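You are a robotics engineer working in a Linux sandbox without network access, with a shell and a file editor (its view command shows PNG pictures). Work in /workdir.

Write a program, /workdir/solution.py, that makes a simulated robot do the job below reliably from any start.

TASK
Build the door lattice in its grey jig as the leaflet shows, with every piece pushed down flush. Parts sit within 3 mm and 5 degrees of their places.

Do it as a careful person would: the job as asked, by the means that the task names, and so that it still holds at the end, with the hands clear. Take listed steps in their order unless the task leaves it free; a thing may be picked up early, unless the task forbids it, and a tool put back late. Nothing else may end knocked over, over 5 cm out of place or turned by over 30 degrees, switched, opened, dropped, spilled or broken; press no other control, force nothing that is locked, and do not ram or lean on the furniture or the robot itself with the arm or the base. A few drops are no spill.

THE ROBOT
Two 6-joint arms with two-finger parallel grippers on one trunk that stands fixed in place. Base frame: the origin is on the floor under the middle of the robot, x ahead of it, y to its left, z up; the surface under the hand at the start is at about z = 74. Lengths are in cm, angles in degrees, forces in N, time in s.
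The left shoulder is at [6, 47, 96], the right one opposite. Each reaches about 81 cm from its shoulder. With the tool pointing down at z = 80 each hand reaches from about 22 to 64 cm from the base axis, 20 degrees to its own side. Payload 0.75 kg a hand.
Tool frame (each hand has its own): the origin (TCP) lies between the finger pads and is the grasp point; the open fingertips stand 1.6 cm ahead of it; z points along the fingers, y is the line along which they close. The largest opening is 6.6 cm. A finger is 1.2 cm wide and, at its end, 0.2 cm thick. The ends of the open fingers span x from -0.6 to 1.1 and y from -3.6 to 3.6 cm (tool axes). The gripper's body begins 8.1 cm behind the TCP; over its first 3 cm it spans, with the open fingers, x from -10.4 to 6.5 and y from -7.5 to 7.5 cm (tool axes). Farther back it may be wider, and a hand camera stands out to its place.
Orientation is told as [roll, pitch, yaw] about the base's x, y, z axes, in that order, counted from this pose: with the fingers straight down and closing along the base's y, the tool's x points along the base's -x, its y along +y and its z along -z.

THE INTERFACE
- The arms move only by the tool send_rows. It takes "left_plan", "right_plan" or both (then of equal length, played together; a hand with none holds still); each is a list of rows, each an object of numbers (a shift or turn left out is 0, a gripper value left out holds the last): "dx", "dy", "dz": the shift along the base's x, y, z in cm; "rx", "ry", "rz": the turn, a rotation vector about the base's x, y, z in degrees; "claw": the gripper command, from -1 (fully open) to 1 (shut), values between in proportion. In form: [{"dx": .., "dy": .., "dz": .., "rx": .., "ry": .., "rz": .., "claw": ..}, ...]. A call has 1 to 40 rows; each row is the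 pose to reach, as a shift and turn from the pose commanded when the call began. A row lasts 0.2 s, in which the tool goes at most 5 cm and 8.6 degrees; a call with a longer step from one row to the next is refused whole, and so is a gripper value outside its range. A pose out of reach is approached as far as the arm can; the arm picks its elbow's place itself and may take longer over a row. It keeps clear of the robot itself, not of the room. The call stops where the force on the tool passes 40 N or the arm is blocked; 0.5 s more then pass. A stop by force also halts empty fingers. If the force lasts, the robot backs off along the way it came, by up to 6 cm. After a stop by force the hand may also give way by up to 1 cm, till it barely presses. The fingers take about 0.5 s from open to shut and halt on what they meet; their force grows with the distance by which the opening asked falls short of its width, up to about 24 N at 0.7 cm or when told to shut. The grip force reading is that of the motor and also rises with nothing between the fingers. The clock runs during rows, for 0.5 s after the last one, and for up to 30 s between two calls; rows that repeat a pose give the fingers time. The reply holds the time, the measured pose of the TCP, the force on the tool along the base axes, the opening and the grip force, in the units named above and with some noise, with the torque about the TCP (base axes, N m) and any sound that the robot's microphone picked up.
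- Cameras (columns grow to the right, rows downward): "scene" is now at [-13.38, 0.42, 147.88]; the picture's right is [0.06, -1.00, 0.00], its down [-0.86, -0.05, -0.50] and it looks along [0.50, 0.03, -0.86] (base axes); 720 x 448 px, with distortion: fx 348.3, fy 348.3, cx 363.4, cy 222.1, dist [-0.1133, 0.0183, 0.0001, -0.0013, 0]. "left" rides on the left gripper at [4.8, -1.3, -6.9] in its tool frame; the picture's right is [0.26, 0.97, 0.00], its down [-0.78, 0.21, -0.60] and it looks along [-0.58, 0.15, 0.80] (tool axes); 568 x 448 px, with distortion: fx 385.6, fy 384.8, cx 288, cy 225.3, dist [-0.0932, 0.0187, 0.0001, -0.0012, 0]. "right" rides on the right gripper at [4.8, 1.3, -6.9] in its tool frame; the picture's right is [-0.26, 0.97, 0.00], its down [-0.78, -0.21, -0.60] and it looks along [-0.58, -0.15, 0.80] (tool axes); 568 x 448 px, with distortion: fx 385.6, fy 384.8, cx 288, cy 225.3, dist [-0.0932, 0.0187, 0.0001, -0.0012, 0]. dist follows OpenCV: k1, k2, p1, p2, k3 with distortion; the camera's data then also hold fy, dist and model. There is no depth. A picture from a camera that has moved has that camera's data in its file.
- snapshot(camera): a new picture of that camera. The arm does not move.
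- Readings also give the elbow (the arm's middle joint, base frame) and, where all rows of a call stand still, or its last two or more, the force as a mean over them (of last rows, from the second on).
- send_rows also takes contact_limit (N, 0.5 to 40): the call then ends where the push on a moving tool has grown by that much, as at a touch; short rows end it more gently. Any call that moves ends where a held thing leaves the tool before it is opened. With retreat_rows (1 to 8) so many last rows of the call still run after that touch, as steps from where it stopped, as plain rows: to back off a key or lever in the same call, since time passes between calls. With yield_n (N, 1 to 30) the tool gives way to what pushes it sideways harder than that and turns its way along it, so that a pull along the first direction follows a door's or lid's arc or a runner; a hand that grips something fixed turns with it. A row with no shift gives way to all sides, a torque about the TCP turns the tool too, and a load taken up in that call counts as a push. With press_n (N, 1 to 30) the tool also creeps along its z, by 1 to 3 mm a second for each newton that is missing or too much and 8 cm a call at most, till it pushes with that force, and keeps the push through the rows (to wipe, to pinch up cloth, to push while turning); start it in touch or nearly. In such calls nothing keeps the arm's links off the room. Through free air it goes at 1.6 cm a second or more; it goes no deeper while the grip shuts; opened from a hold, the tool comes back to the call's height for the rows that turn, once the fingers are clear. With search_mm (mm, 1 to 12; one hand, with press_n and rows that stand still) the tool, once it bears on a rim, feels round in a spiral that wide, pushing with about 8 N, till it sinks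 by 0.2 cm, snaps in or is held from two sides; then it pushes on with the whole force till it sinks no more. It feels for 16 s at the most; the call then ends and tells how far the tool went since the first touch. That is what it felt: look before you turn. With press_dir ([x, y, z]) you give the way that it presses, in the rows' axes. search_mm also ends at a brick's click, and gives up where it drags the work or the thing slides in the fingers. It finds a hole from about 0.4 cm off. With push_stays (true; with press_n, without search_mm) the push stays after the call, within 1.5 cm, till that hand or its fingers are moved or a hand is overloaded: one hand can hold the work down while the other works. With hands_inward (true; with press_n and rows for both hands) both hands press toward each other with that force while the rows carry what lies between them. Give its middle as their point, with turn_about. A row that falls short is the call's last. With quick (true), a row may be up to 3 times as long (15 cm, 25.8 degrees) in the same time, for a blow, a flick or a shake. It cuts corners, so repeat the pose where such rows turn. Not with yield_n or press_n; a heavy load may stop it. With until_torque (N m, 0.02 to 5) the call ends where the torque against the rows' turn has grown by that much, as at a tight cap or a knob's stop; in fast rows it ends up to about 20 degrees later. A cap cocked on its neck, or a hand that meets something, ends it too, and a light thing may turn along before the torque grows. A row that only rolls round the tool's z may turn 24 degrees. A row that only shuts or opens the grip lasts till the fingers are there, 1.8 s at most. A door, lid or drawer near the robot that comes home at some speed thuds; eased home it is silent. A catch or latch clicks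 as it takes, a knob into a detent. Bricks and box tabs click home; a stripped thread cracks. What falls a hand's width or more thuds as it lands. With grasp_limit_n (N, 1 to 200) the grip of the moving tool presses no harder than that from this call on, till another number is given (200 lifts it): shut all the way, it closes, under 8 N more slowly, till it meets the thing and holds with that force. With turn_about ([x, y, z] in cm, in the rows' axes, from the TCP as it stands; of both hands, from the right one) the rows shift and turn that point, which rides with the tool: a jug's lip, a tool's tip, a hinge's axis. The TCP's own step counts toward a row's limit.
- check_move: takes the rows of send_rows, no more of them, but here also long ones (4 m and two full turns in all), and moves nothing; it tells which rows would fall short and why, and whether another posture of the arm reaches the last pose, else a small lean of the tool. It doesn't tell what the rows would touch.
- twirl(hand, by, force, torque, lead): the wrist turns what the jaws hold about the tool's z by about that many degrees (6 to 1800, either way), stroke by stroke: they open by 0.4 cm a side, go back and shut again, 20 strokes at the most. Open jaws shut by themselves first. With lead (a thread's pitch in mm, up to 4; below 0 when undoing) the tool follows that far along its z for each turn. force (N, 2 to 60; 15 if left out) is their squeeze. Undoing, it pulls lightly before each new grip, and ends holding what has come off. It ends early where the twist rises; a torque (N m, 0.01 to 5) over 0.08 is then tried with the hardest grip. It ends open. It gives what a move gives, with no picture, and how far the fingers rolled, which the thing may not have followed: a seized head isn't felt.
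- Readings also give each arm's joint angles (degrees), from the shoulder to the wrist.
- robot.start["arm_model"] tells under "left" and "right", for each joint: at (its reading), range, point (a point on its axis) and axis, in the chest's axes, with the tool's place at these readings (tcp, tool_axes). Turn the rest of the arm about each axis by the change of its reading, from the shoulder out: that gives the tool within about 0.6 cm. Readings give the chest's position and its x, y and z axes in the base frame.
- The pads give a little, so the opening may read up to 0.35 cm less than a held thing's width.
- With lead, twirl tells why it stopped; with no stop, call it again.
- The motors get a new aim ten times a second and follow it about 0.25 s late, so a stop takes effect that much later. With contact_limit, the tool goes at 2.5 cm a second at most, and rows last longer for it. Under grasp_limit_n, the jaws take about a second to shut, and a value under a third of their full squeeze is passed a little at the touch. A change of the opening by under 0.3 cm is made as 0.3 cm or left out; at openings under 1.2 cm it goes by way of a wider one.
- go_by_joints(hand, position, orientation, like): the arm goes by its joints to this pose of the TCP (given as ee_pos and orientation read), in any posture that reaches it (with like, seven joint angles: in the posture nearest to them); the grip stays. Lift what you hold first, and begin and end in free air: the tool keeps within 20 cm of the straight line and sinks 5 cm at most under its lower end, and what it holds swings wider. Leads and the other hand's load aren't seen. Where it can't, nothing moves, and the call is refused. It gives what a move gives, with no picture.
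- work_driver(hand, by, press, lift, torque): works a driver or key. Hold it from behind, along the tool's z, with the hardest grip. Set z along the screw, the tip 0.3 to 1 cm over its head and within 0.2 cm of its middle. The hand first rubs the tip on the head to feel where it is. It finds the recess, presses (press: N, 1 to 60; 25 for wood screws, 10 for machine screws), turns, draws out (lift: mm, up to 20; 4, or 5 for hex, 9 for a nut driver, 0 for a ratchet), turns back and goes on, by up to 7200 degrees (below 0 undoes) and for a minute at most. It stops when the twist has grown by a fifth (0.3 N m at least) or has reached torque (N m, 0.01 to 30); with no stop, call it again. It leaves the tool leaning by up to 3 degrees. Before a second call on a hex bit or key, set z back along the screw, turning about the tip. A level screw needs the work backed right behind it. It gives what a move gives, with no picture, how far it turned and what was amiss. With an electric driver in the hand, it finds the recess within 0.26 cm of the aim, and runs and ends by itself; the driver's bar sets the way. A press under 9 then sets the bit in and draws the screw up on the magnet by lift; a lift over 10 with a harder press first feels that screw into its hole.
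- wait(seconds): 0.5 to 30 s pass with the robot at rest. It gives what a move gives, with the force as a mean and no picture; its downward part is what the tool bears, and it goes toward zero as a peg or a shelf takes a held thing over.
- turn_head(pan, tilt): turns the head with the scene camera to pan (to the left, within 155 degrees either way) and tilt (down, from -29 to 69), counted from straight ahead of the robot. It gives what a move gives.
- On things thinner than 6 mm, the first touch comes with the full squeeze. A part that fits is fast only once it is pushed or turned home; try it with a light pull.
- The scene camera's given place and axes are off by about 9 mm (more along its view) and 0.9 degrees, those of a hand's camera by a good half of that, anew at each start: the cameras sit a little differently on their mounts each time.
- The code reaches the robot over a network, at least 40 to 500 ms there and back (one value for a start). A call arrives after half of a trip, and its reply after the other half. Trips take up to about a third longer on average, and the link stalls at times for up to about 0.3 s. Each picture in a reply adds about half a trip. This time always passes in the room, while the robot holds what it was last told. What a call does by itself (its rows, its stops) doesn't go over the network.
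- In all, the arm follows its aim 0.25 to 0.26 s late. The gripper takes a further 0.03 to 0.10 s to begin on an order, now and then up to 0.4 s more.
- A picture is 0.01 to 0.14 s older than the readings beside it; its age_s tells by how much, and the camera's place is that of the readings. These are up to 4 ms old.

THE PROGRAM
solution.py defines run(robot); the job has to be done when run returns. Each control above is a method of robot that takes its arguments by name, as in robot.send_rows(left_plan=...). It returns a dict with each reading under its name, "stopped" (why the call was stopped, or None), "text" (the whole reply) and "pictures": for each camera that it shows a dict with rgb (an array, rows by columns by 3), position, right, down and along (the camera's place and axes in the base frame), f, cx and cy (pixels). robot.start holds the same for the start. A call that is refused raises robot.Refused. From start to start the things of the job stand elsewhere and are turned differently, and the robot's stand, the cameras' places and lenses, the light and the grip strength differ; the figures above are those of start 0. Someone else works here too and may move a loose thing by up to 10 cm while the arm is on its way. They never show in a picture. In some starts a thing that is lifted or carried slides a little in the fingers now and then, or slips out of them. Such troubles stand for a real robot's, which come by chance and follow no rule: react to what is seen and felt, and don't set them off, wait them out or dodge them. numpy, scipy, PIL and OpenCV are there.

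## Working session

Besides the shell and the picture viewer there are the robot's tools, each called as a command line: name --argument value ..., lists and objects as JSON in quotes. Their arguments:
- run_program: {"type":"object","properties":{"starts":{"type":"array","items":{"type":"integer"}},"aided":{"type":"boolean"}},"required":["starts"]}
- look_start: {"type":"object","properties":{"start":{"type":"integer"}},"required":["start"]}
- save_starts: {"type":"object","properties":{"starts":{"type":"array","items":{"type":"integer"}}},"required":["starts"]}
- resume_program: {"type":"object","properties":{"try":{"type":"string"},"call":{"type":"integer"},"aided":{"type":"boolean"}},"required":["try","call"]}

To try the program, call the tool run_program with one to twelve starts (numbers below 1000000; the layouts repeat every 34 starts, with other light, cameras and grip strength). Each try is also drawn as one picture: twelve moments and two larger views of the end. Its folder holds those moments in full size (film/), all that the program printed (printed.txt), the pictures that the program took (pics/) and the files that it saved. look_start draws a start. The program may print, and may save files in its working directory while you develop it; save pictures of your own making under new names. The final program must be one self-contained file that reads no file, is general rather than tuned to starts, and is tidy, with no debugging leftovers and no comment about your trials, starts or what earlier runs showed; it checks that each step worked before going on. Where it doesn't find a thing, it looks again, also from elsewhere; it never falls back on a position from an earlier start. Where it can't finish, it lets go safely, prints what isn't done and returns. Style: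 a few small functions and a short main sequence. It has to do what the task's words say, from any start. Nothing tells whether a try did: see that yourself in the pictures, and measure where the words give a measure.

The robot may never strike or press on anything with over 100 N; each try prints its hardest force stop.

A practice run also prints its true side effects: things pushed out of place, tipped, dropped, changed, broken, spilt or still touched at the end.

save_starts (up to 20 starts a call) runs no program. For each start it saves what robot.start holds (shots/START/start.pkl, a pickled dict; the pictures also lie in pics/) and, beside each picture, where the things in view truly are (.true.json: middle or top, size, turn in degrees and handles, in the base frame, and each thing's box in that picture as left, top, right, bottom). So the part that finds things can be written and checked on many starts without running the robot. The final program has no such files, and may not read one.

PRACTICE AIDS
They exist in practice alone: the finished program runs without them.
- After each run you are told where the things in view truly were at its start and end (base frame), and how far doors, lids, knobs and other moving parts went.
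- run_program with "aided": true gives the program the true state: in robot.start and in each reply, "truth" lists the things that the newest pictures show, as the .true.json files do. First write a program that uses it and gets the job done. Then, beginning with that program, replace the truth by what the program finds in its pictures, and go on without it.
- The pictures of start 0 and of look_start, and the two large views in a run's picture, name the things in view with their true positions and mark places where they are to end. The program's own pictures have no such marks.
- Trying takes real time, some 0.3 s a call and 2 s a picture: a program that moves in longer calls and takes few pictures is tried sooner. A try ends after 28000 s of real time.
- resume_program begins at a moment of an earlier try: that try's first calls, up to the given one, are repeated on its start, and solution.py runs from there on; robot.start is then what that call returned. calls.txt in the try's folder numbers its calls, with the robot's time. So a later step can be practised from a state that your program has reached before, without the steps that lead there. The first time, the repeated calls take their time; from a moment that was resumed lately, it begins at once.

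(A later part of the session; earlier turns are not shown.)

View /workdir/tmp/s.png

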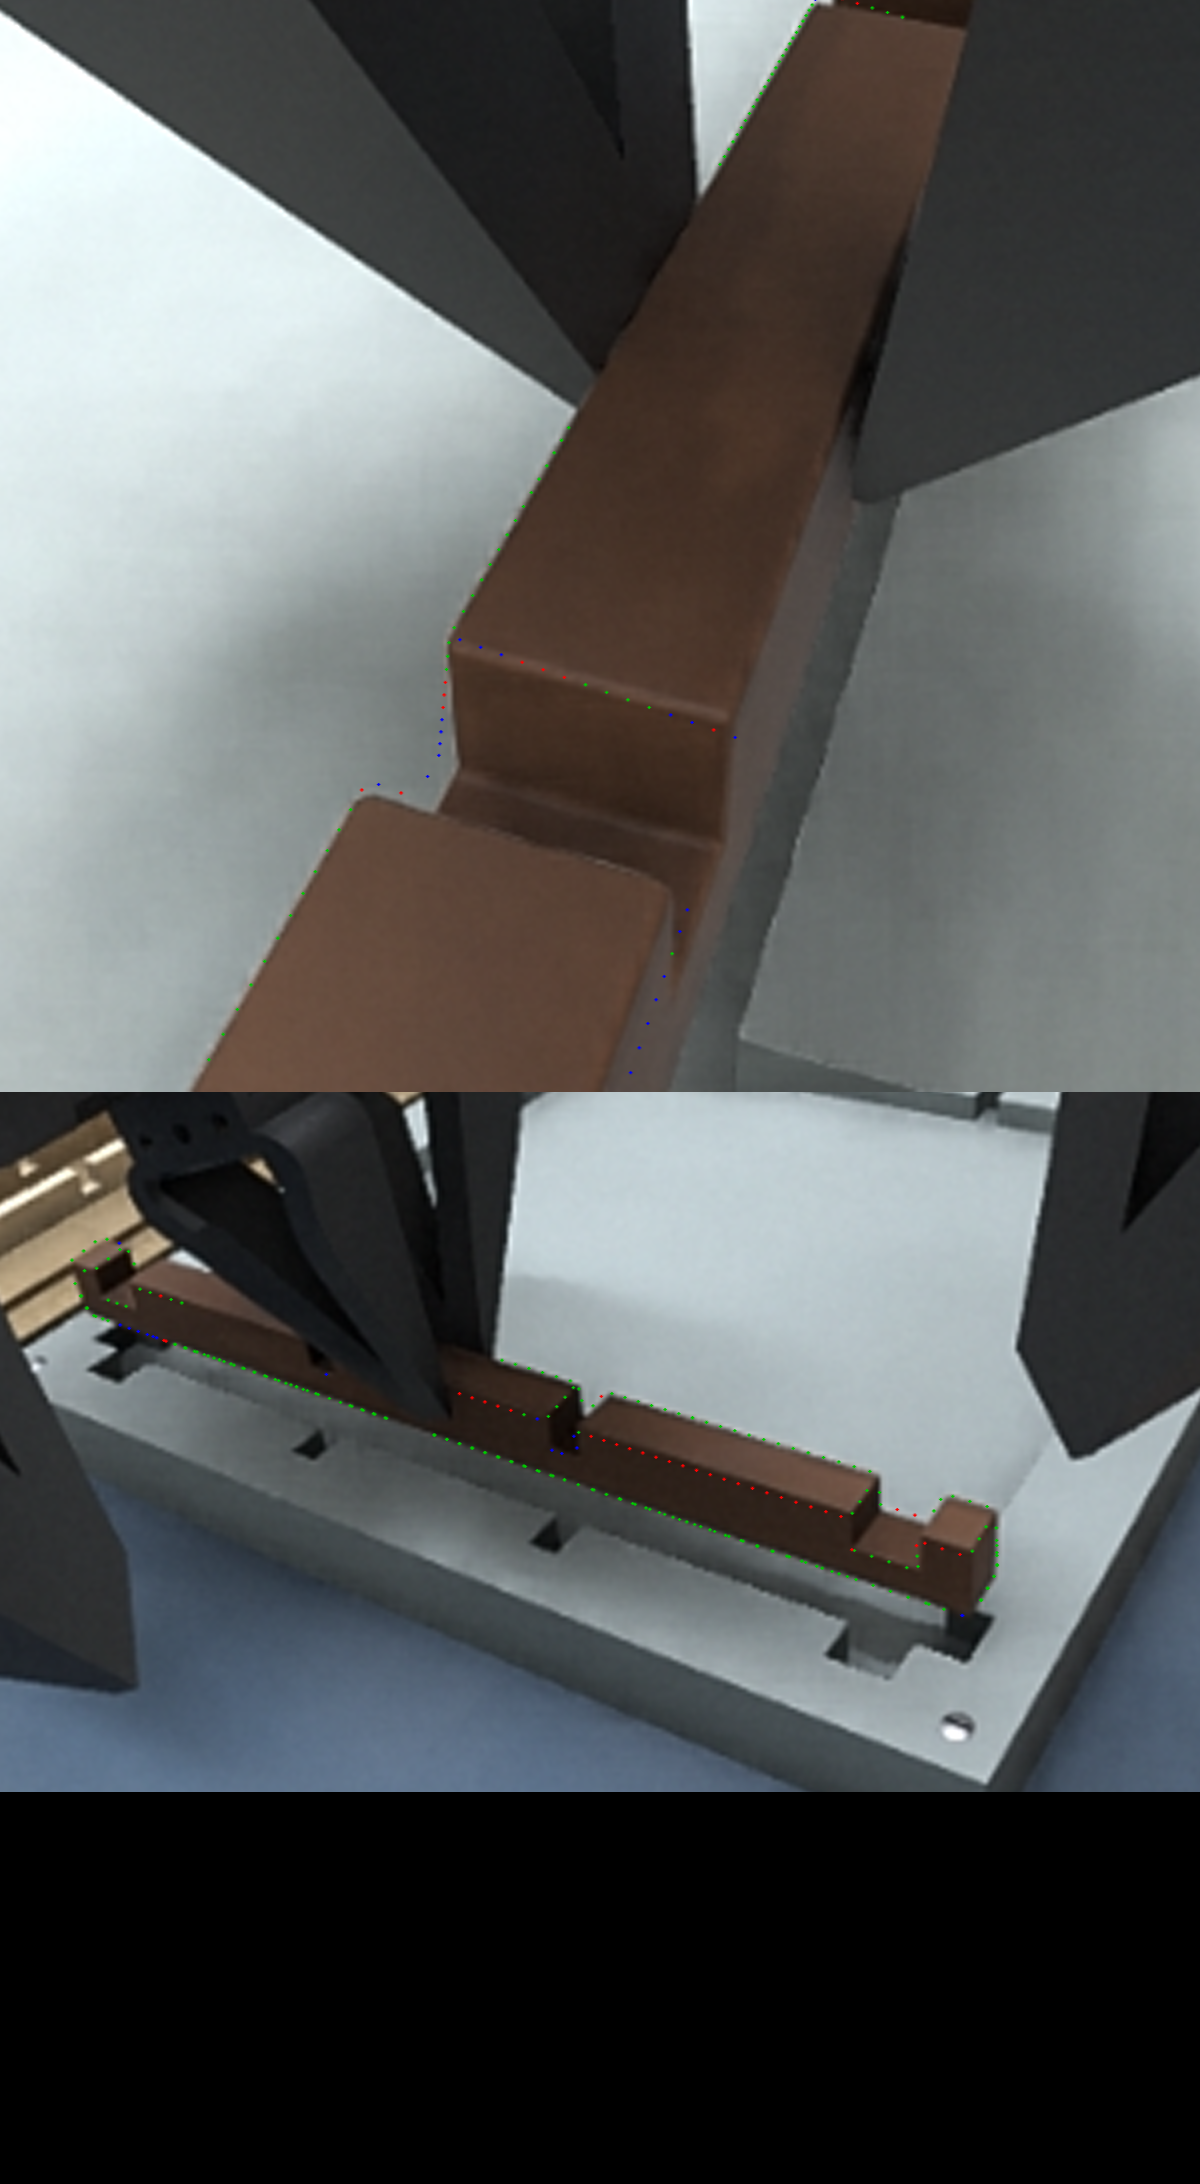

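```bash
cd /workdir && ls && ls src dev runs && wc -l src/* && cat src/10_geom.py
```

```text
__pycache__
dev
pics
runs
shots
solution.py
src
start0
tmp
dev:
a10.py
a11.py
a12.py
a13.py
a14.py
a5.py
a6.py
a7.py
a8.py
a9.py
an1.py
an2.py
an3.py
an4.py
base0.py
base1.py
cam.py
e1.py
e2.py
e3.py
e4.py
edge.py
fit1.py
fit2.py
fit3.py
fit4.py
fit5.py
hook.py
kin.py
mk.py
mk.sh
mont.py
p1.py
seen.py
showlog.py
util.py

runs:
001_start0
003_start0
004_start0
005_start0
006_start0
007_start0
008_start0
009_start0
009_start1
010_start2
010_start3
010_start4
010_start5
010_start6
010_start7
010_start8
010_start9
011_start2
012_start2
013_start0

src:
10_geom.py
20_vision.py
30_arm.py
40_survey.py
50_holds.py
60_bench.py
  192 src/10_geom.py
  223 src/20_vision.py
  195 src/30_arm.py
   64 src/40_survey.py
   51 src/50_holds.py
   75 src/60_bench.py
  800 total
"""Builds the door lattice in its jig.

Lengths are in cm and angles in degrees. Poses are 4 x 4 matrices in the jig's frame: its origin
is the middle of the jig at the height of the rim, x points away from the robot and y to its left.
"""
import cv2
import numpy as np
from scipy.optimize import least_squares
from scipy.spatial.transform import Rotation

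inv, norm = np.linalg.inv, np.linalg.norm


class Trouble(Exception):
    """A step did not work out."""


# ------------------------------------------------------------------------------------ poses

def pose(x=0.0, y=0.0, z=0.0, rx=0.0, ry=0.0, rz=0.0):
    """A shift and a turn, the turn given as a rotation vector."""
    T = np.eye(4)
    T[:3, :3] = cv2.Rodrigues(np.radians([rx, ry, rz]).astype(float))[0]
    T[:3, 3] = x, y, z
    return T


def frame(axes, origin):
    T = np.eye(4)
    T[:3, :3] = Rotation.from_matrix(axes).as_matrix()
    T[:3, 3] = origin
    return T


def six(T):
    """The six numbers from which pose() makes T."""
    return np.r_[T[:3, 3], Rotation.from_matrix(T[:3, :3]).as_rotvec(degrees=True)]


def change(A, B):
    """The shift and the turn from A to B, along the outer axes."""
    return np.r_[B[:3, 3] - A[:3, 3], six(B @ inv(A))[3:]]


def changed(A, step):
    B = pose(0, 0, 0, *step[3:]) @ A
    B[:3, 3] = A[:3, 3] + step[:3]
    return B


def carry(T, points):
    return np.asarray(points, float) @ T[:3, :3].T + T[:3, 3]


def raised(T, height):
    return pose(z=height) @ T


def unit(v):
    return v / np.maximum(norm(v, axis=-1, keepdims=True), 1e-9)


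def heading(v):
    return np.degrees(np.arctan2(v[1], v[0]))


# ------------------------------------------------------------------------------------ shapes

COLOUR = {'jig': (205, 215, 220), 'mat': (100, 125, 165), 'tray': (200, 170, 125),
          'dark': (135, 85, 70), 'light': (255, 240, 205), 'strip': (220, 140, 90),
          'ring': (165, 60, 50), 'robot': (20, 20, 20)}
HEIGHT = 1.6
FLOOR, TABLE, GROOVE = -0.9, -2.1, -1.8
INNER, OUTER, CELL = 3.3, 10.2, 6.6
WIDTH = {'dark': 1.2, 'light': 0.6, 'strip': 0.5, 'ring': 5.0}
LENGTH = {'dark': 23.6, 'light': 23.6, 'strip': 8.37, 'ring': 5.0}
PLAY = 0.04
TIP = np.array([0.34, 0.0, 1.57])


def ring_of(outline, z):
    return np.c_[outline, np.full(len(outline), z)]


def oblong(x0, x1, y0, y1):
    return np.array([[x0, y0], [x1, y0], [x1, y1], [x0, y1]], float)


def prism(outline, z0, z1, turn=0):
    return carry(pose(rz=turn), [ring_of(outline, z0), ring_of(outline, z1)])


def box(x0, x1, y0, y1, z0, z1, turn=0):
    return prism(oblong(x0, x1, y0, y1), z0, z1, turn)


class Shape:
    """Convex blocks of one colour, each given by the corners of its two end faces."""

    def __init__(self, colour, blocks):
        self.colour = np.array(COLOUR[colour], float)
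        self.blocks = blocks
        self.planes, edges = [], []
        for low, high in blocks:
            low_next, high_next = np.roll(low, -1, 0), np.roll(high, -1, 0)
            ends = [np.cross(face[1] - face[0], face[2] - face[1]) for face in (low, high)]
            normals = unit(np.r_[np.cross(high_next - low, high - low_next), ends])
            points = np.r_[(low + high_next) / 2, low[:1], high[:1]]
            normals *= np.sign(((points - np.r_[low, high].mean(0)) * normals).sum(1))[:, None]
            self.planes.append((normals, (normals * points).sum(1)))
            edges += [*zip(low, low_next), *zip(high, high_next), *zip(low, high)]
        self.edges = np.array(edges)


def lap_cuts():
    """Where the laps of a bar, and the pockets of the jig, begin and end."""
    half = [OUTER + 0.6 + PLAY, OUTER - 0.6 - PLAY, INNER + 0.3 + PLAY, INNER - 0.3 - PLAY]
    return [-c for c in half] + half[::-1]


def jig_shape():
    cuts = lap_cuts()
    blocks = [box(-13.2, 13.2, -13.2, 13.2, TABLE, FLOOR)]
    for turn in (0, 90, 180, 270):
        blocks += [box(11.86, 13.2, -13.2, 13.2, TABLE, 0, turn),
                   box(cuts[7], 13.2, cuts[7], 13.2, TABLE, 0, turn)]
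        blocks += [box(10.88, 12, cuts[i], cuts[i + 1], FLOOR, 0, turn) for i in (1, 3, 5)]
    return Shape('jig', blocks)


def lap_level(laps_up):
    return (-HEIGHT / 2, 0) if laps_up else (0, HEIGHT / 2)


def bar_shape(kind, laps_up):
    w, end = WIDTH[kind] / 2, LENGTH[kind] / 2
    cuts = [-end, *lap_cuts(), end]
    return Shape(kind, [box(-end, end, -w, w, *lap_level(laps_up))] +
                 [box(cuts[i], cuts[i + 1], -w, w, -HEIGHT / 2, HEIGHT / 2) for i in range(0, 10, 2)])


def strip_shape(laps_up):
    w, end = WIDTH['strip'] / 2, LENGTH['strip'] / 2
    half = [[w + PLAY, -w], [end - w, -w], [end, 0], [end - w, w], [w + PLAY, w]]
    return Shape('strip', [box(-1, 1, -w, w, *lap_level(laps_up))] +
                 [prism(half, -HEIGHT / 2, HEIGHT / 2, turn) for turn in (0, 180)])


def ring_shape(out=WIDTH['ring'] / 2, wall=0.6, flats=5.92):
    cut, hole = flats / 2 ** 0.5 - out, out - wall
    mitre = (cut + out) / 2
    side = [[hole, -hole], [mitre, -mitre], [out, -cut], [out, cut], [mitre, mitre], [hole, hole]]
    return Shape('ring', [prism(side, -HEIGHT / 2, HEIGHT / 2, turn) for turn in (0, 90, 180, 270)])


def finger_blocks(margin=0.0):
    """The finger on the tool's +y side, as it stands when shut: its point, its middle and its root."""
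    grow = margin * np.array([-1, 1, -1, 1])
    tip, neck, waist, root = (ring_of(oblong(*np.array(sides) + grow), z) for *sides, z in (
        (-0.14, 0.84, -0.01, 0.165, 1.53 + margin), (-1.3, 1.43, 0.32, 1.65, -1.5),
        (-2.0, 2.3, 0.42, 2.4, -2.6), (-3.0, 2.85, 0.55, 2.8, -4.0)))
    tip[1:3] += 0.029 * (tip - neck)[1:3]
    return [(tip, neck), (neck, waist), (waist, root), box(-3.0, 2.85, 0.55, 2.8, -8, -4.0)]


TRAYS = [(-13.2, 12.2, 16.03, 43.43), (-12.77, 9.37, -29.5, -16.47)]
BENCH = [(jig_shape(), np.eye(4)),
         (Shape('tray', [box(*tray, TABLE, -1.4) for tray in TRAYS]), np.eye(4)),
         (Shape('mat', [box(-200, 200, -200, 200, TABLE - 1, TABLE)]), np.eye(4))]
FINGER_POINT, FINGER_SHADE = Shape('robot', finger_blocks()[:1]), Shape('robot', finger_blocks(0.06))
PALM = Shape('robot', [box(-2.7, 2.7, -7.7, 7.7, -11.3, -8), box(-3, 3, -3, 3, -23, -11),
                       box(-10.6, -3, -2.5, 2.5, -16.5, -10.3), box(2.7, 6.7, -2.5, 2.5, -9.3, -5.9)])


class Piece:
    """A piece of the lattice: x runs along it, z up, and its origin is its middle."""

    def __init__(self, name, kind, laps_up, at):
        self.name, self.kind, self.laps_up, self.at = name, kind, laps_up, at
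        self.width, self.length = WIDTH[kind], LENGTH[kind]
        self.shape = (ring_shape() if kind == 'ring' else
                      strip_shape(laps_up) if kind == 'strip' else bar_shape(kind, laps_up))


def tray_pieces():
    """The bars and strips, each in its groove."""
    z = GROOVE + HEIGHT / 2
    bars = [Piece(f'bar {i + 1}', 'dark' if i % 4 in (0, 3) else 'light', i < 4, pose(-0.5, y, z))
            for i, y in enumerate((17.5, 21.03, 24.3, 27.83, 31.62, 35.15, 38.42, 41.96))]
    strips = [Piece(f'strip {i + 1}', 'strip', i < 4, pose(-7.7 if i < 4 else 4.3, -17.6 - 3.595 * (i % 4), z))
              for i in range(8)]
    return bars + strips
```

```bash
cd /workdir && cat src/20_vision.py
```

```text
# ------------------------------------------------------------------------------------ seeing

class View:
    """A picture, with the pose that the robot reads for its camera and the pose found for it."""

    def __init__(self, picture):
        self.rgb = picture['rgb']
        self.image = cv2.GaussianBlur(self.rgb.astype(np.float32), (0, 0), 0.7)
        self.focus = np.array([picture['f'], picture.get('fy', picture['f'])], float)
        self.centre = np.array([picture['cx'], picture['cy']], float)
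        self.dist = np.array(picture.get('dist', np.zeros(5)), float)
        self.read = frame(np.c_[picture['right'], picture['down'], picture['along']], picture['position'])
        self.at = self.read
        self.shades = []

    def pixels(self, points):
        """Pixels of points that are given in the camera's frame."""
        depth = np.maximum(points[..., 2], 1e-2)
        x, y = points[..., 0] / depth, points[..., 1] / depth
        k1, k2, p1, p2, _ = self.dist
        r2 = np.minimum(x * x + y * y, 2.5)
        radial = 1 + r2 * (k1 + k2 * r2)
        return np.stack([x * radial + 2 * p1 * x * y + p2 * (r2 + 2 * x * x),
                         y * radial + 2 * p2 * x * y + p1 * (r2 + 2 * y * y)], -1) * self.focus + self.centre

    def from_above(self, xs, ys, z):
        """The picture as it falls on a level grid; black where the camera does not see it."""
        x, y = np.meshgrid(xs, ys, indexing='ij')
        uv = self.pixels(carry(inv(self.at), np.stack([x, y, np.full_like(x, z)], -1))).astype(np.float32)
        return cv2.remap(self.image, uv, None, cv2.INTER_LINEAR)


def lookup(image, uv):
    return cv2.remap(image, uv.astype(np.float32), None, cv2.INTER_LINEAR, borderMode=cv2.BORDER_REPLICATE)


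def cast(things, camera, rays):
    """For rays (x, y, 1) in the camera's frame: the depth, the expected colour and the thing they meet."""
    depth, colour, owner = np.full(len(rays), 1e4), np.zeros((len(rays), 3)), np.full(len(rays), -1)
    for index, (shape, at) in enumerate(things):
        local = inv(camera) @ at
        eye = inv(local)[:3, 3]
        for block, (normals, offsets) in zip(shape.blocks, shape.planes):
            corners = carry(local, block).reshape(-1, 3)
            near = np.arange(len(rays) if corners[:, 2].max() > 0 else 0)
            if corners[:, 2].min() > 0.1:
                flat = corners[:, :2] / corners[:, 2:]
                (x0, y0), (x1, y1) = flat.min(0), flat.max(0)
                near = np.flatnonzero((rays[:, 0] > x0) & (rays[:, 0] < x1) & (rays[:, 1] > y0) & (rays[:, 1] < y1))
            if not len(near):
                continue
            slope = rays[near] @ local[:3, :3] @ normals.T + 1e-12
            reach = (offsets - normals @ eye) / slope
            entry = np.where(slope < 0, reach, -1e9)
            enter, leave = entry.max(1), np.where(slope > 0, reach, 1e9).min(1)
            hit = (enter > 0) & (enter < leave) & (enter < depth[near])
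            light = 0.5 + 0.5 * np.clip(normals @ at[2, :3], -0.5, 1)
            depth[near[hit]], owner[near[hit]] = enter[hit], index
            colour[near[hit]] = shape.colour * light[entry.argmax(1)[hit], None]
    return depth, colour, owner


def edge_points(view, shape, at, spacing):
    """Points along the edges of a shape that fall inside the picture, and the edges' directions."""
    local = inv(view.at) @ at
    start, run = shape.edges[:, 0], shape.edges[:, 1] - shape.edges[:, 0]
    distance = np.maximum(norm(carry(local, start + run / 2), axis=1), 8)
    counts = np.clip(np.round(norm(run, axis=1) / distance * view.focus[0] / spacing), 1, 150).astype(int)
    counts[norm(run, axis=1) > 80] = 0
    edge = np.repeat(np.arange(len(run)), counts)
    share = (np.arange(len(edge)) - np.repeat(np.cumsum(counts) - counts, counts) + 0.5) / counts[edge]
    points = start[edge] + run[edge] * share[:, None]
    seen = carry(local, points)
    uv = view.pixels(seen)
    inside = ((seen[:, 2] > 1) & (norm(seen[:, :2], axis=1) < 1.4 * seen[:, 2]) &
              (uv > 4).all(1) & (uv < np.array(view.rgb.shape[1::-1]) - 5).all(1))
    return points[inside], seen[inside], unit(run[edge[inside]]) @ local[:3, :3].T


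class Outline:
    """The points on the edges of things that should show in a view, and the colour step across each."""

    def __init__(self, view, things, wanted=None, spacing=5.0):
        wanted = range(len(things)) if wanted is None else wanted
        parts = [edge_points(view, *things[i], spacing) for i in wanted]
        owner = np.repeat(wanted, [len(part[0]) for part in parts])
        points, seen, along = (np.concatenate(column) for column in zip(*parts))
        across = np.cross(unit(seen), along)
        side = unit(across) * norm(seen, axis=1, keepdims=True) / view.focus[0]
        rays = np.concatenate([seen + step * side for step in (-2, -0.05, 0.05, 2)])
        depth, colour, met = cast(things + view.shades, view.at, rays / rays[:, 2:])
        depth, colour, met = depth.reshape(4, -1), colour.reshape(4, -1, 3), met.reshape(4, -1)
        front = np.where(depth[1] < depth[2], met[1], met[2])
        good = ((np.abs(np.minimum(depth[1], depth[2]) - seen[:, 2]) < 0.04) & (front == owner) &
                (met < len(things)).all(0) & (norm(across, axis=1) > 0.15) &
                (norm(colour[2] - colour[1], axis=1) > 25) &
                (norm(colour[0] - colour[1], axis=1) + norm(colour[3] - colour[2], axis=1) < 1))
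        self.view, self.owner, self.points = view, owner[good], points[good]
        self.step = unit(colour[2] - colour[1])[good]
        self.uv = view.pixels(seen[good])
        tangent = unit(view.pixels(seen[good] + 0.01 * along[good]) - self.uv)
        normal = tangent[:, ::-1] * [1, -1]
        self.normal = normal * np.sign(((view.pixels(seen[good] + side[good]) - self.uv) * normal).sum(1))[:, None]
        self.world = np.zeros_like(self.points)
        for i in wanted:
            self.world[self.owner == i] = carry(things[i][1], self.points[self.owner == i])

    def match(self, reach):
        """Looks across each point, up to reach pixels, for the expected colour step."""
        self.found, self.weight = self.uv, np.zeros(len(self.uv))
        if not len(self.uv):
            return self
        offsets = np.arange(-reach - 1, reach + 1.01, 0.5)
        line = self.uv[:, None] + offsets[:, None] * self.normal[:, None]
        tangent = (self.normal[:, ::-1] * [1, -1])[:, None]
        profile = sum(lookup(self.view.image, line + k * tangent) for k in (-1, 0, 1)) / 3
        rise = ((profile[:, 2:] - profile[:, :-2]) * self.step[:, None]).sum(2)
        offsets = offsets[1:-1]
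        best = (rise * np.exp(-0.5 * (offsets / (reach + 0.5)) ** 2))[:, 1:-1].argmax(1) + 1
        before, peak, after = (rise[np.arange(len(rise)), best + k] for k in (-1, 0, 1))
        fine = 0.5 * (before - after) / np.minimum(before - 2 * peak + after, -1e-6)
        self.found = self.uv + (offsets[best] + 0.5 * np.clip(fine, -1, 1))[:, None] * self.normal
        self.weight = np.where((peak > 6) & (np.abs(fine) < 1), np.minimum(peak / 25, 1), 0)
        return self

    def misses(self, seen):
        """By how many pixels points in the camera's frame miss the edges that were found."""
        return ((self.view.pixels(seen) - self.found) * self.normal).sum(1)

    def hits(self):
        return (self.weight > 0) & (np.abs(((self.uv - self.found) * self.normal).sum(1)) < 1.0)

    def contrast(self, uv, blur):
        """How well the picture bears out the colour steps, for many sets of pixels at once."""
        image = cv2.GaussianBlur(self.view.image, (0, 0), blur)
        gap = 1.2 * blur * self.normal
        rise = ((lookup(image, uv + gap) - lookup(image, uv - gap)) * self.step).sum(-1)
        return np.tanh(rise / 50).sum(-1)


def scatter(points, steps):
    """Copies of the points, each copy moved by one row of steps."""
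    turns = Rotation.from_rotvec(steps[:, 3:], degrees=True).as_matrix()
    return points @ turns.transpose(0, 2, 1) + steps[:, None, :3]


def evolve(score, spread, rounds=6, crowd=1500):
    """The step of six numbers that scores best, by random search in a narrowing cloud."""
    random = np.random.default_rng(0)
    spread = np.array(spread, float)
    steps = random.normal(size=(crowd, 6)) * spread
    steps[0] = 0
    for k in range(rounds):
        elite = steps[np.argsort(-score(steps, 0.7 ** k))[:crowd // 40]]
        steps = np.r_[elite, np.repeat(elite, 19, 0) + random.normal(size=(19 * len(elite), 6)) * spread * 0.3 * 0.62 ** k]
    return elite[0]


def search_camera(view, things, spread, blur=6.0):
    """Moves the view's camera, from far off, to where the things fit the picture best."""
    outline = Outline(view, things, spacing=18)
    seen = carry(inv(view.at), outline.world)
    step = evolve(lambda steps, k: outline.contrast(view.pixels(scatter(seen, steps)), max(blur * k, 1)), spread)
    view.at = view.at @ inv(pose(*step))


def solve(residuals, spread, so_far, scale):
    """Robust Gauss-Newton steps, with each unknown held near -so_far by its spread."""
    x = np.zeros(len(spread))
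    r = residuals(x)
    J = np.stack([(residuals(x + 1e-3 * e) - r) / 1e-3 for e in np.eye(len(x))], 1)
    hold = (0.5 / spread) ** 2
    for _ in range(8):
        weight = 1 / (1 + ((r + J @ x) / scale) ** 2)
        x = -np.linalg.solve(J.T @ (J * weight[:, None]) + np.diag(hold), J.T @ (weight * r) + hold * so_far)
    return x


def fit_camera(view, things, spread=(0.1,) * 3 + (0.2,) * 3, reaches=(4, 2)):
    """Refines the view's camera on the edges of the things; gives the share of them that it finds."""
    so_far = np.zeros(6)
    for reach in reaches:
        outline = Outline(view, things).match(reach)
        seen = carry(inv(view.at), outline.world)
        step = solve(lambda x: outline.weight * outline.misses(carry(pose(*x), seen)),
                     np.array(spread), so_far, max(reach / 5, 0.4))
        view.at, so_far = view.at @ inv(pose(*step)), so_far + step
    hits = (outline.weight > 0) & (np.abs(outline.misses(carry(pose(*step), seen))) < 0.7)
    return hits.sum() / max(len(hits), 100)


def search_shape(views, things, shape, at, spread, blur=0.25):
    """The pose, within about spread of the given one, at which a shape fits the pictures best."""
    outlines = [Outline(view, things + [(shape, at)], [len(things)], spacing=8) for view in views]
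    outlines = [outline for outline in outlines if len(outline.uv)]

    def score(steps, k):
        total = -0.5 * ((steps / spread) ** 2).sum(1)
        for o in outlines:
            local = inv(o.view.at) @ at
            size = o.view.focus[0] / max(norm(local[:3, 3]), 8)
            total += o.contrast(o.view.pixels(carry(local, scatter(o.points, steps))), max(blur * size * k, 0.8))
        return total

    return at @ pose(*evolve(score, spread))


def fit_shape(views, things, shape, at, spread=(0.3,) * 3 + (3.0,) * 3, reaches=(6, 3, 2)):
    """Refines the pose of a shape on its edges; gives it with the share of them that it finds."""
    so_far = np.zeros(6)
    for reach in reaches:
        outlines = [Outline(view, things + [(shape, at)], [len(things)], 3).match(reach) for view in views]

        def misses(x):
            return np.concatenate([o.misses(carry(inv(o.view.at) @ at @ pose(*x), o.points)) for o in outlines])

        weight = np.concatenate([o.weight for o in outlines])
        step = solve(lambda x: weight * misses(x), np.array(spread), so_far, max(reach / 5, 0.5))
        hits = (weight > 0) & (np.abs(misses(step)) < 1.0)
        at, so_far = at @ pose(*step), so_far + step
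    return at, hits.sum() / max(len(hits), 40)
```

```bash
cd /workdir && cat src/30_arm.py
```

```text
# ------------------------------------------------------------------------------------ the arms

DOWN = np.diag([-1.0, 1.0, -1.0, 1.0])
UPPER_ARM, FOREARM, HAND = (5.955, 0, 30), 30.0, 19.98
FULL_OPENING = 6.6
ROW_KEYS = ('dx', 'dy', 'dz', 'rx', 'ry', 'rz')
MODEL_SPREAD = np.r_[[2.5] * 6, 0.03, 0.15, [0.5] * 2, [2.0] * 3, 0.15, 0.15, [0.08] * 3, [0.4] * 3]
DROOP, FRICTION = np.array([0, 1.3, 0.55, 0, 0.12, 0]), np.array([0.23, 0.77, 0.33, 0.08, 0.12, 0.22])
LOWEST_AIM, HIGHEST_AIM = [-174, -100, 13, -174, 4, -174], [174, 69.9, 176, 174, 125, 174]


def hand_pose(tip, yaw=0.0, lean=0.0, cross=0.0):
    """The tool with its fingertips at tip, turned by yaw, leaning ahead by lean and to its left by cross."""
    return pose(*tip, rz=yaw) @ pose(rx=cross) @ pose(ry=-lean) @ DOWN @ pose(*-TIP)


def links(q):
    """Elbow, wrist and tool, seen from the shoulder, for the six joint angles."""
    elbow = pose(rz=q[0]) @ pose(ry=q[1]) @ pose(*UPPER_ARM, ry=q[2])
    wrist = elbow @ pose(z=FOREARM, rz=q[3])
    return elbow, wrist, wrist @ pose(ry=q[4]) @ pose(z=HAND, rz=q[5])


def joint_angles(tool):
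    """The joint angles for a tool pose seen from the shoulder; the arm is stretched if it is too far."""
    wrist = tool[:3, 3] - HAND * tool[:3, 2]
    upper, crank = norm(UPPER_ARM), np.arctan2(UPPER_ARM[0], UPPER_ARM[2])
    bend = np.arccos(np.clip((wrist @ wrist - upper ** 2 - FOREARM ** 2) / (2 * upper * FOREARM), -1, 1))
    tilt = np.arctan2(norm(wrist[:2]), wrist[2]) - np.arctan2(FOREARM * np.sin(bend), upper + FOREARM * np.cos(bend))
    waist, shoulder, elbow = heading(wrist), np.degrees(tilt - crank), np.degrees(bend + crank)
    M = inv(pose(rz=waist) @ pose(ry=shoulder + elbow)) @ tool
    return np.array([waist, shoulder, elbow, heading(M[:2, 2]), np.degrees(np.arccos(np.clip(M[2, 2], -1, 1))),
                     heading((-M[2, 0], M[2, 1]))])


def slack(q):
    """How many degrees the arm stays inside the range in which it moves well."""
    return min(70 - q[1], (q[2] - 18) / 2, 165 - q[2], 120 - abs(q[3]), (q[4] - 12) / 2, 120 - q[4], 168 - abs(q[5]))


def sag(q, softness):
    """How far shoulder, elbow and wrist give under the arm's own weight."""
    elbow, wrist, tool = links(q)
    hand = tool[:3, 3] - 9 * tool[:3, 2]
    out = pose(rz=q[0])[:3, 0]
    weight = np.cross(hand - wrist[:3, 3], (0, 0, -0.07))
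    loads = (0.14 * wrist[:3, 3] @ out - 8, 0.11 * (wrist - elbow)[:3, 3] @ out - 3.3,
             weight @ wrist[:3, 2], weight @ wrist[:3, 1])
    return np.r_[0, softness * loads, 0]


def fingers(tool, opening, finger=FINGER_SHADE):
    return [(finger, tool @ pose(y=opening / 2)), (finger, tool @ pose(y=-opening / 2) @ np.diag([1, -1, 1, 1]))]


class Arm:
    """One arm. Its joint readings are off, so it learns from its camera where its hand truly is."""

    def __init__(self, robot, side):
        self.robot, self.side, self.sign = robot, side, 1 if side == 'left' else -1
        start = robot.start
        self.shoulder = np.add(start['chest position'], start['arm_model'][side]['point'][1]).round()
        self.note(start)
        self.aim = self.q.copy()
        self.given_camera = inv(self.read_tool(self.q)) @ View(start['pictures'][side]).read
        self.camera = self.given_camera
        self.jig, self.model, self.sightings = np.eye(4), np.zeros(len(MODEL_SPREAD)), []
        self.droop = DROOP.copy()

    def note(self, reply):
        axes = Rotation.from_euler('xyz', reply[f'{self.side}_orientation'], degrees=True).as_matrix()
        self.q = joint_angles(frame(axes, reply[f'{self.side}_ee_pos'] - self.shoulder) @ DOWN)
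        self.opening = reply[f'{self.side}_grip_width']

    def read_tool(self, q):
        return pose(*self.shoulder) @ links(q)[2]

    def mount(self, model):
        """The shoulder in the jig's frame."""
        return inv(self.jig) @ pose(*self.shoulder + model[10:13], *model[13:15])

    def tool(self, q=None, model=None):
        """Where the tool truly is, now or at other joint readings."""
        q, model = self.q if q is None else q, self.model if model is None else model
        return self.mount(model) @ links(q + model[:6] + sag(q, model[6:10]))[2] @ pose(*model[15:])

    def joints(self, tool):
        """The joint readings at which the tool truly has this pose."""
        q = joint_angles(inv(self.mount(self.model)) @ tool @ inv(pose(*self.model[15:]))) - self.model[:6]
        return q - sag(q, self.model[6:10])

    def tip(self):
        return carry(self.tool(), TIP)

    def learn(self, view):
        """Fits the arm's errors to all that its camera has seen, this view included."""
        def residuals(model):
            return np.concatenate([change(self.tool(q, model), tool) / ([0.03] * 3 + [0.08] * 3)
                                   for q, tool in self.sightings] + [model / MODEL_SPREAD])

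        self.sightings.append((self.q, view.at @ inv(self.camera)))
        self.model = least_squares(residuals, self.model, loss='soft_l1', f_scale=2, x_scale=MODEL_SPREAD, max_nfev=12).x

    def snapshot(self):
        """A new picture of the hand's camera, placed where the arm believes it is."""
        view = View(self.robot.snapshot(camera=self.side)['pictures'][self.side])
        view.at = self.tool() @ self.camera
        view.shades = fingers(self.tool(), self.opening)
        return view

    def send(self, aims, opening=None, **options):
        """Plays rows of joint aims and notes where the arm got to; gives the reason if it was stopped."""
        for first in range(0, len(aims), 40):
            rows = np.clip(aims[first:first + 40], LOWEST_AIM, HIGHEST_AIM)
            start = self.read_tool(self.aim)
            plan = [dict(zip(ROW_KEYS, change(start, self.read_tool(q)).tolist())) for q in rows]
            if opening is not None:
                plan[0]['claw'] = float(np.clip(1 - 2 * opening / FULL_OPENING, -1, 1))
            reply = self.robot.send_rows(**{f'{self.side}_plan': plan}, **options)
            self.note(reply)
            self.aim = self.q - self.droop if reply['stopped'] else rows[-1]
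            if reply['stopped']:
                return reply['stopped']
        return None

    def jump(self, tool):
        """Goes by the joints through free air; after it the aim is known exactly."""
        q = self.joints(tool)
        goal = self.read_tool(q)
        angles = Rotation.from_matrix((goal @ DOWN)[:3, :3]).as_euler('xyz', degrees=True)
        self.note(self.robot.go_by_joints(hand=self.side, position=goal[:3, 3].tolist(), orientation=angles.tolist()))
        self.aim = q

    def in_reach(self, tool):
        """The pose, drawn toward the shoulder as far as it must be."""
        inward = unit((self.mount(self.model) - tool)[:3, 3] * [1, 1, 0])
        for _ in range(80):
            q = self.joints(tool)
            if q[1] < 70.2 and q[2] > 16:
                break
            tool = pose(*0.2 * inward) @ tool
        return tool

    def path(self, start, goal, pace):
        """Joint readings along the straight way of the fingertips, at about pace cm a row."""
        start, goal = start @ pose(*TIP), goal @ pose(*TIP)
        step = change(start, goal)
        count = int(np.ceil(max(norm(step[:3]) / pace, norm(step[3:]) / min(6, 4 * pace), 1)))
        return [self.joints(self.in_reach(changed(start, step * k / count) @ pose(*-TIP))) for k in range(1, count + 1)]

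    def led(self, way):
        """Aims that run ahead of the joint readings in a way by as much as friction holds each joint back."""
        aims, lead, last = [], self.aim - self.q + self.droop, self.q
        for q in way:
            lead = np.clip(lead + 6 * (q - last), -FRICTION, FRICTION)
            aims.append(q + lead - self.droop)
            last = q
        return aims

    def move(self, *tools, pace=2.0, opening=None):
        """Moves through these poses, to within some millimetres."""
        way, start = [], self.tool()
        for tool in tools:
            way += self.path(start, tool, pace)
            start = tool
        return self.send(self.led(way), opening)

    def grip(self, opening, rows=3, **options):
        return self.send([self.aim] * rows, opening, **options)

    def ease(self, tool, pace=0.15):
        """Moves slowly to a pose in free air. What the joints fall short teaches how they droop."""
        self.move(tool, pace=pace)
        self.droop += [0.3, 0.6, 0.5, 0.15, 0.15, 0.15] * np.clip(self.q - self.joints(tool), -0.8, 0.8)

    def settle(self, tool, within=0.1, tries=4):
        """Comes down on a pose in free air, and sets the fingertips right by the readings."""
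        self.ease(raised(tool, 0.35))
        for _ in range(tries):
            self.ease(tool, pace=0.1)
            miss = self.tip() - carry(tool, TIP)
            print('      settle', miss)  # DEBUG
            if norm(miss * [1, 1, 0.7]) < within:
                break
        return norm(miss)

    def rest(self):
        """Takes the strain off the joints, so that they do not creep."""
        self.send([self.aim] * 2)

    def body(self):
        """The hand, as it hides things from the other cameras."""
        return fingers(self.tool(), self.opening) + [(PALM, self.tool())]
```

```bash
cd /workdir && cat src/40_survey.py src/50_holds.py src/60_bench.py
```

```text
# ------------------------------------------------------------------------------------ finding the bench

def find_jig(view, things):
    """The jig's pose in the base frame, from a picture of the scene camera; None if it does not show."""
    grid, table = 0.25, 74.0
    xs, ys = np.arange(15, 105, grid), np.arange(-70, 75, grid)
    top = view.from_above(xs, ys, table + 1.5)
    brightness = top.sum(2) + 1
    wood = np.clip(12 * (top[..., 0] - top[..., 2]) / brightness, -1, 1) * (brightness > 150)
    offsets = np.stack(np.meshgrid(np.arange(-24, 24, grid), np.arange(-36, 50, grid), [0], indexing='ij'), -1)[:, :, 0]
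    best = []
    for yaw in np.arange(-15, 15.1, 1.5):
        x, y, _ = np.moveaxis(carry(pose(rz=-yaw), offsets), -1, 0)
        pattern = sum(weight * ((x > x0 - m) & (x < x1 + m) & (y > y0 - m) & (y < y1 + m))
                      for x0, x1, y0, y1 in TRAYS for weight, m in ((2, 0), (-1, 2.5)))
        _, score, _, (column, row) = cv2.minMaxLoc(cv2.matchTemplate(wood, pattern.astype(np.float32), cv2.TM_CCORR))
        best.append((score, xs[row] + 24, ys[column] + 36, yaw))
    _, x, y, yaw = max(best)
    view.at = inv(pose(x, y, table - TABLE, rz=yaw)) @ view.read
    search_camera(view, things, [1, 1, 1.5, 0.3, 0.3, 1], blur=3)
    if fit_camera(view, things, (2,) * 6, (3, 2, 2)) < 0.5:
        return None
    jig = six(view.read @ inv(view.at))
    sight = jig[:3] - view.read[:3, 3]
    return pose(*view.read[:3, 3] + sight * (table - TABLE - view.read[2, 3]) / sight[2], rz=jig[5])


def find_fingers(arm):
    """Finds where the hand's camera sits, from the fingertips in its picture."""
    backdrop = (Shape('jig', [box(-200, 200, -200, 200, 20, 21)]), np.eye(4))
    for opening in (6.6, 5.5, 4.5):
        arm.grip(opening)
        view = arm.snapshot()
        view.at, view.shades = arm.given_camera, []
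        things = fingers(np.eye(4), arm.opening, FINGER_POINT) + [backdrop]
        for spread, blur in ((0.7, 25), (0.25, 6)):
            search_camera(view, things, [spread] * 3 + [0.01] * 3, blur)
        if fit_camera(view, things, [0.5] * 3 + [0.15] * 3, (6, 3, 2, 2)) > 0.48:
            arm.camera = view.at
            return arm.grip(FULL_OPENING)
    raise Trouble(f'the {arm.side} camera does not show its fingers')


SURVEY = [((-8, 8, 14), -35, 10, 0), ((-8, 4, 9), -10, 15, -10), ((2, 6, 7), -40, 38, 0), ((-2, 10, 7), -90, 25, 15),
          ((-6, 2, 6), 0, 35, 0), ((-9, 8, 6), -70, 0, 0), ((-14, 14, 8), -20, 0, 0), ((-12, 24, 9), -50, 15, 0)]


def calibrate(arm, things):
    """Looks at the jig from a round of poses, and learns from that where the hand truly is."""
    for (x, y, z), yaw, lean, cross in SURVEY:
        arm.move(hand_pose((x, y * arm.sign, z), yaw * arm.sign, lean, cross * arm.sign))
        if arm.camera is arm.given_camera:
            find_fingers(arm)
        view = arm.snapshot()
        doubt = 0.5 ** len(arm.sightings)
        if doubt > 0.1:
            search_camera(view, things, np.array([1.6] * 3 + [3.0] * 3) * doubt, max(12 * doubt, 4))
        share = fit_camera(view, things, (1,) * 3 + (2,) * 3, (5, 3, 2))
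        if share > 0.55:
            arm.learn(view)
    if len(arm.sightings) < 5:
        raise Trouble(f'the {arm.side} camera does not show the jig')


# ------------------------------------------------------------------------------------ ways to hold

class Hold:
    """A way to hold a piece: the tool's pose in the piece's frame, and the width between the pads."""

    def __init__(self, spot, yaw, lean, span, gap, depth, cost):
        sine = np.sin(np.radians(lean))
        self.tool = hand_pose((*spot, HEIGHT / 2 - depth + 0.48 * sine), yaw, lean)
        self.span, self.gap, self.cost = span, gap, cost + (lean / 25) ** 2
        self.note = (np.round(spot, 1), yaw, lean, span)  # DEBUG


def holds(piece):
    """Across the piece; or, with a finger in an upturned lap, along it, so that the hand may lean across."""
    for lean in range(0, 46, 5):
        ahead = 0.45 * np.cos(np.radians(lean)) * min(lean / 20, 1)
        if piece.kind == 'ring':
            for yaw in (0, 90, 180, 270):
                for x in (0, -0.8, -1.4):
                    yield Hold(carry(pose(rz=yaw), (x, 0, 0))[:2], yaw, lean, piece.width, 1.4, 1.05, abs(x))
            continue
        strip = piece.kind == 'strip'
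        for x in (1.3, 2.2, 3.0) if strip else (0, 5.2, 6.7, 8.3):
            for side in (1, -1):
                for yaw in (0, 180):
                    yield Hold((side * x, 0), yaw, lean, piece.width, 1.2, 1.05, x / (3 if strip else 6))
        if piece.laps_up:
            start, end = (piece.width / 2 + PLAY if strip else lap_cuts()[-1]), piece.length / 2
            for side in (1, -1):
                for way in (1, -1):
                    yield Hold((side * (start + end) / 2, way * ahead), 90 * way, lean, end - start,
                               0.15 if strip else 0.7, 0.7, 6)


def best_hold(arm, piece, source, target):
    """The cheapest hold with which an arm reaches a piece at both poses, as (cost, hold, target)."""
    best = (np.inf, None, None)
    for hold in sorted(holds(piece), key=lambda hold: hold.cost):
        if hold.cost >= best[0]:
            break
        first = arm.joints(source @ hold.tool)
        for turn in range(0, 360, 90 if piece.kind == 'ring' else 180) if slack(first) > 0 else ():
            goal = target @ pose(rz=turn)
            last = arm.joints(raised(goal, 0.5) @ hold.tool)
            room = min(slack(first), slack(last))
            cost = hold.cost + 4 / (room + 1) + (abs(first[5]) + abs(last[5])) / 150
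            if room > 0 and cost < best[0]:
                best = (cost, hold, goal)
    return best


# ------------------------------------------------------------------------------------ the bench

CARRY_LEVEL = 3.0


class Bench:
    """The two arms and what they know of the pieces."""

    def __init__(self, robot):
        self.robot = robot
        self.arms = [Arm(robot, 'left'), Arm(robot, 'right')]
        self.pieces = tray_pieces()

    def things(self, but=None):
        return BENCH + [(piece.shape, piece.at) for piece in self.pieces if piece is not but]

    def other(self, arm):
        return self.arms[arm is self.arms[0]]

    def park(self, arm):
        arm.move(raised(arm.tool(), max(10 - arm.tip()[2], 0)), hand_pose((-20, 36 * arm.sign, 18), -20 * arm.sign), pace=3)

    def survey(self):
        for arm in self.arms:
            arm.jump(hand_pose((36, 38 * arm.sign, 96), -20 * arm.sign))
        self.robot.turn_head(pan=0, tilt=48)
        jig = find_jig(View(self.robot.snapshot(camera='scene')['pictures']['scene']), self.things())
        for arm in self.arms:
            arm.jig = jig
            calibrate(arm, self.things())
            self.park(arm)

    def watch(self, arm, point):
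        """Turns a free hand's camera on a point, from far enough to leave the other hand room."""
        way = (point - arm.mount(arm.model)[:3, 3]) * [1, 1, 0]
        tip = point * [1, 1, 0] - 19 * unit(way) + [0, 0, 13]
        arm.move(raised(arm.tool(), max(8 - arm.tip()[2], 0)), hand_pose(tip, heading(way), 22), pace=3, opening=FULL_OPENING)

    def look(self, arm, piece=None):
        """A picture from a hand, with its camera placed by the things that are known."""
        arm.rest()
        view = arm.snapshot()
        shades = view.shades + self.other(arm).body()
        view.shades = shades + ([(piece.shape, piece.at)] if piece else [])
        first = view.at  # DEBUG
        share = fit_camera(view, self.things(piece), (0.04,) * 3 + (0.1,) * 3, (3, 2))
        print('    look', arm.side, round(share, 2), six(inv(first) @ view.at))  # DEBUG
        view.shades = shades
        return view

    def measure(self, piece, arms, spread):
        """Finds the piece near where it should be; gives the share of its edges that show."""
        views = [self.look(arm, piece) for arm in arms]
        things, first = self.things(piece), piece.at
        piece.at = search_shape(views, things, piece.shape, piece.at, np.array(spread))
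        piece.at, share = fit_shape(views, things, piece.shape, piece.at, spread, (3, 2, 2))
        print('    measure', piece.name, round(share, 2), six(inv(first) @ piece.at), six(piece.at))  # DEBUG
        keep(piece.name, views, things + [(piece.shape, piece.at)])  # DEBUG
        return share

    def pick(self, arm, piece, hold):
        """Takes the piece and lifts it; gives its pose in the tool's frame."""
        grasp = piece.at @ hold.tool
        arm.move(raised(arm.tool(), max(5 - arm.tip()[2], 0)), raised(grasp, 6), raised(grasp, 2), opening=hold.span + hold.gap)
        arm.settle(raised(grasp, 1.3))
        arm.settle(grasp)
        arm.grip(0, rows=5)
        held = inv(arm.tool()) @ piece.at
        print('   gripped', arm.opening, six(held @ hold.tool))  # DEBUG
        arm.move(raised(arm.tool(), 1), pace=0.3)
        arm.move(raised(arm.tool(), CARRY_LEVEL - 1 - piece.at[2, 3]), pace=1)
        print('   lifted', arm.opening)  # DEBUG
        return held
```

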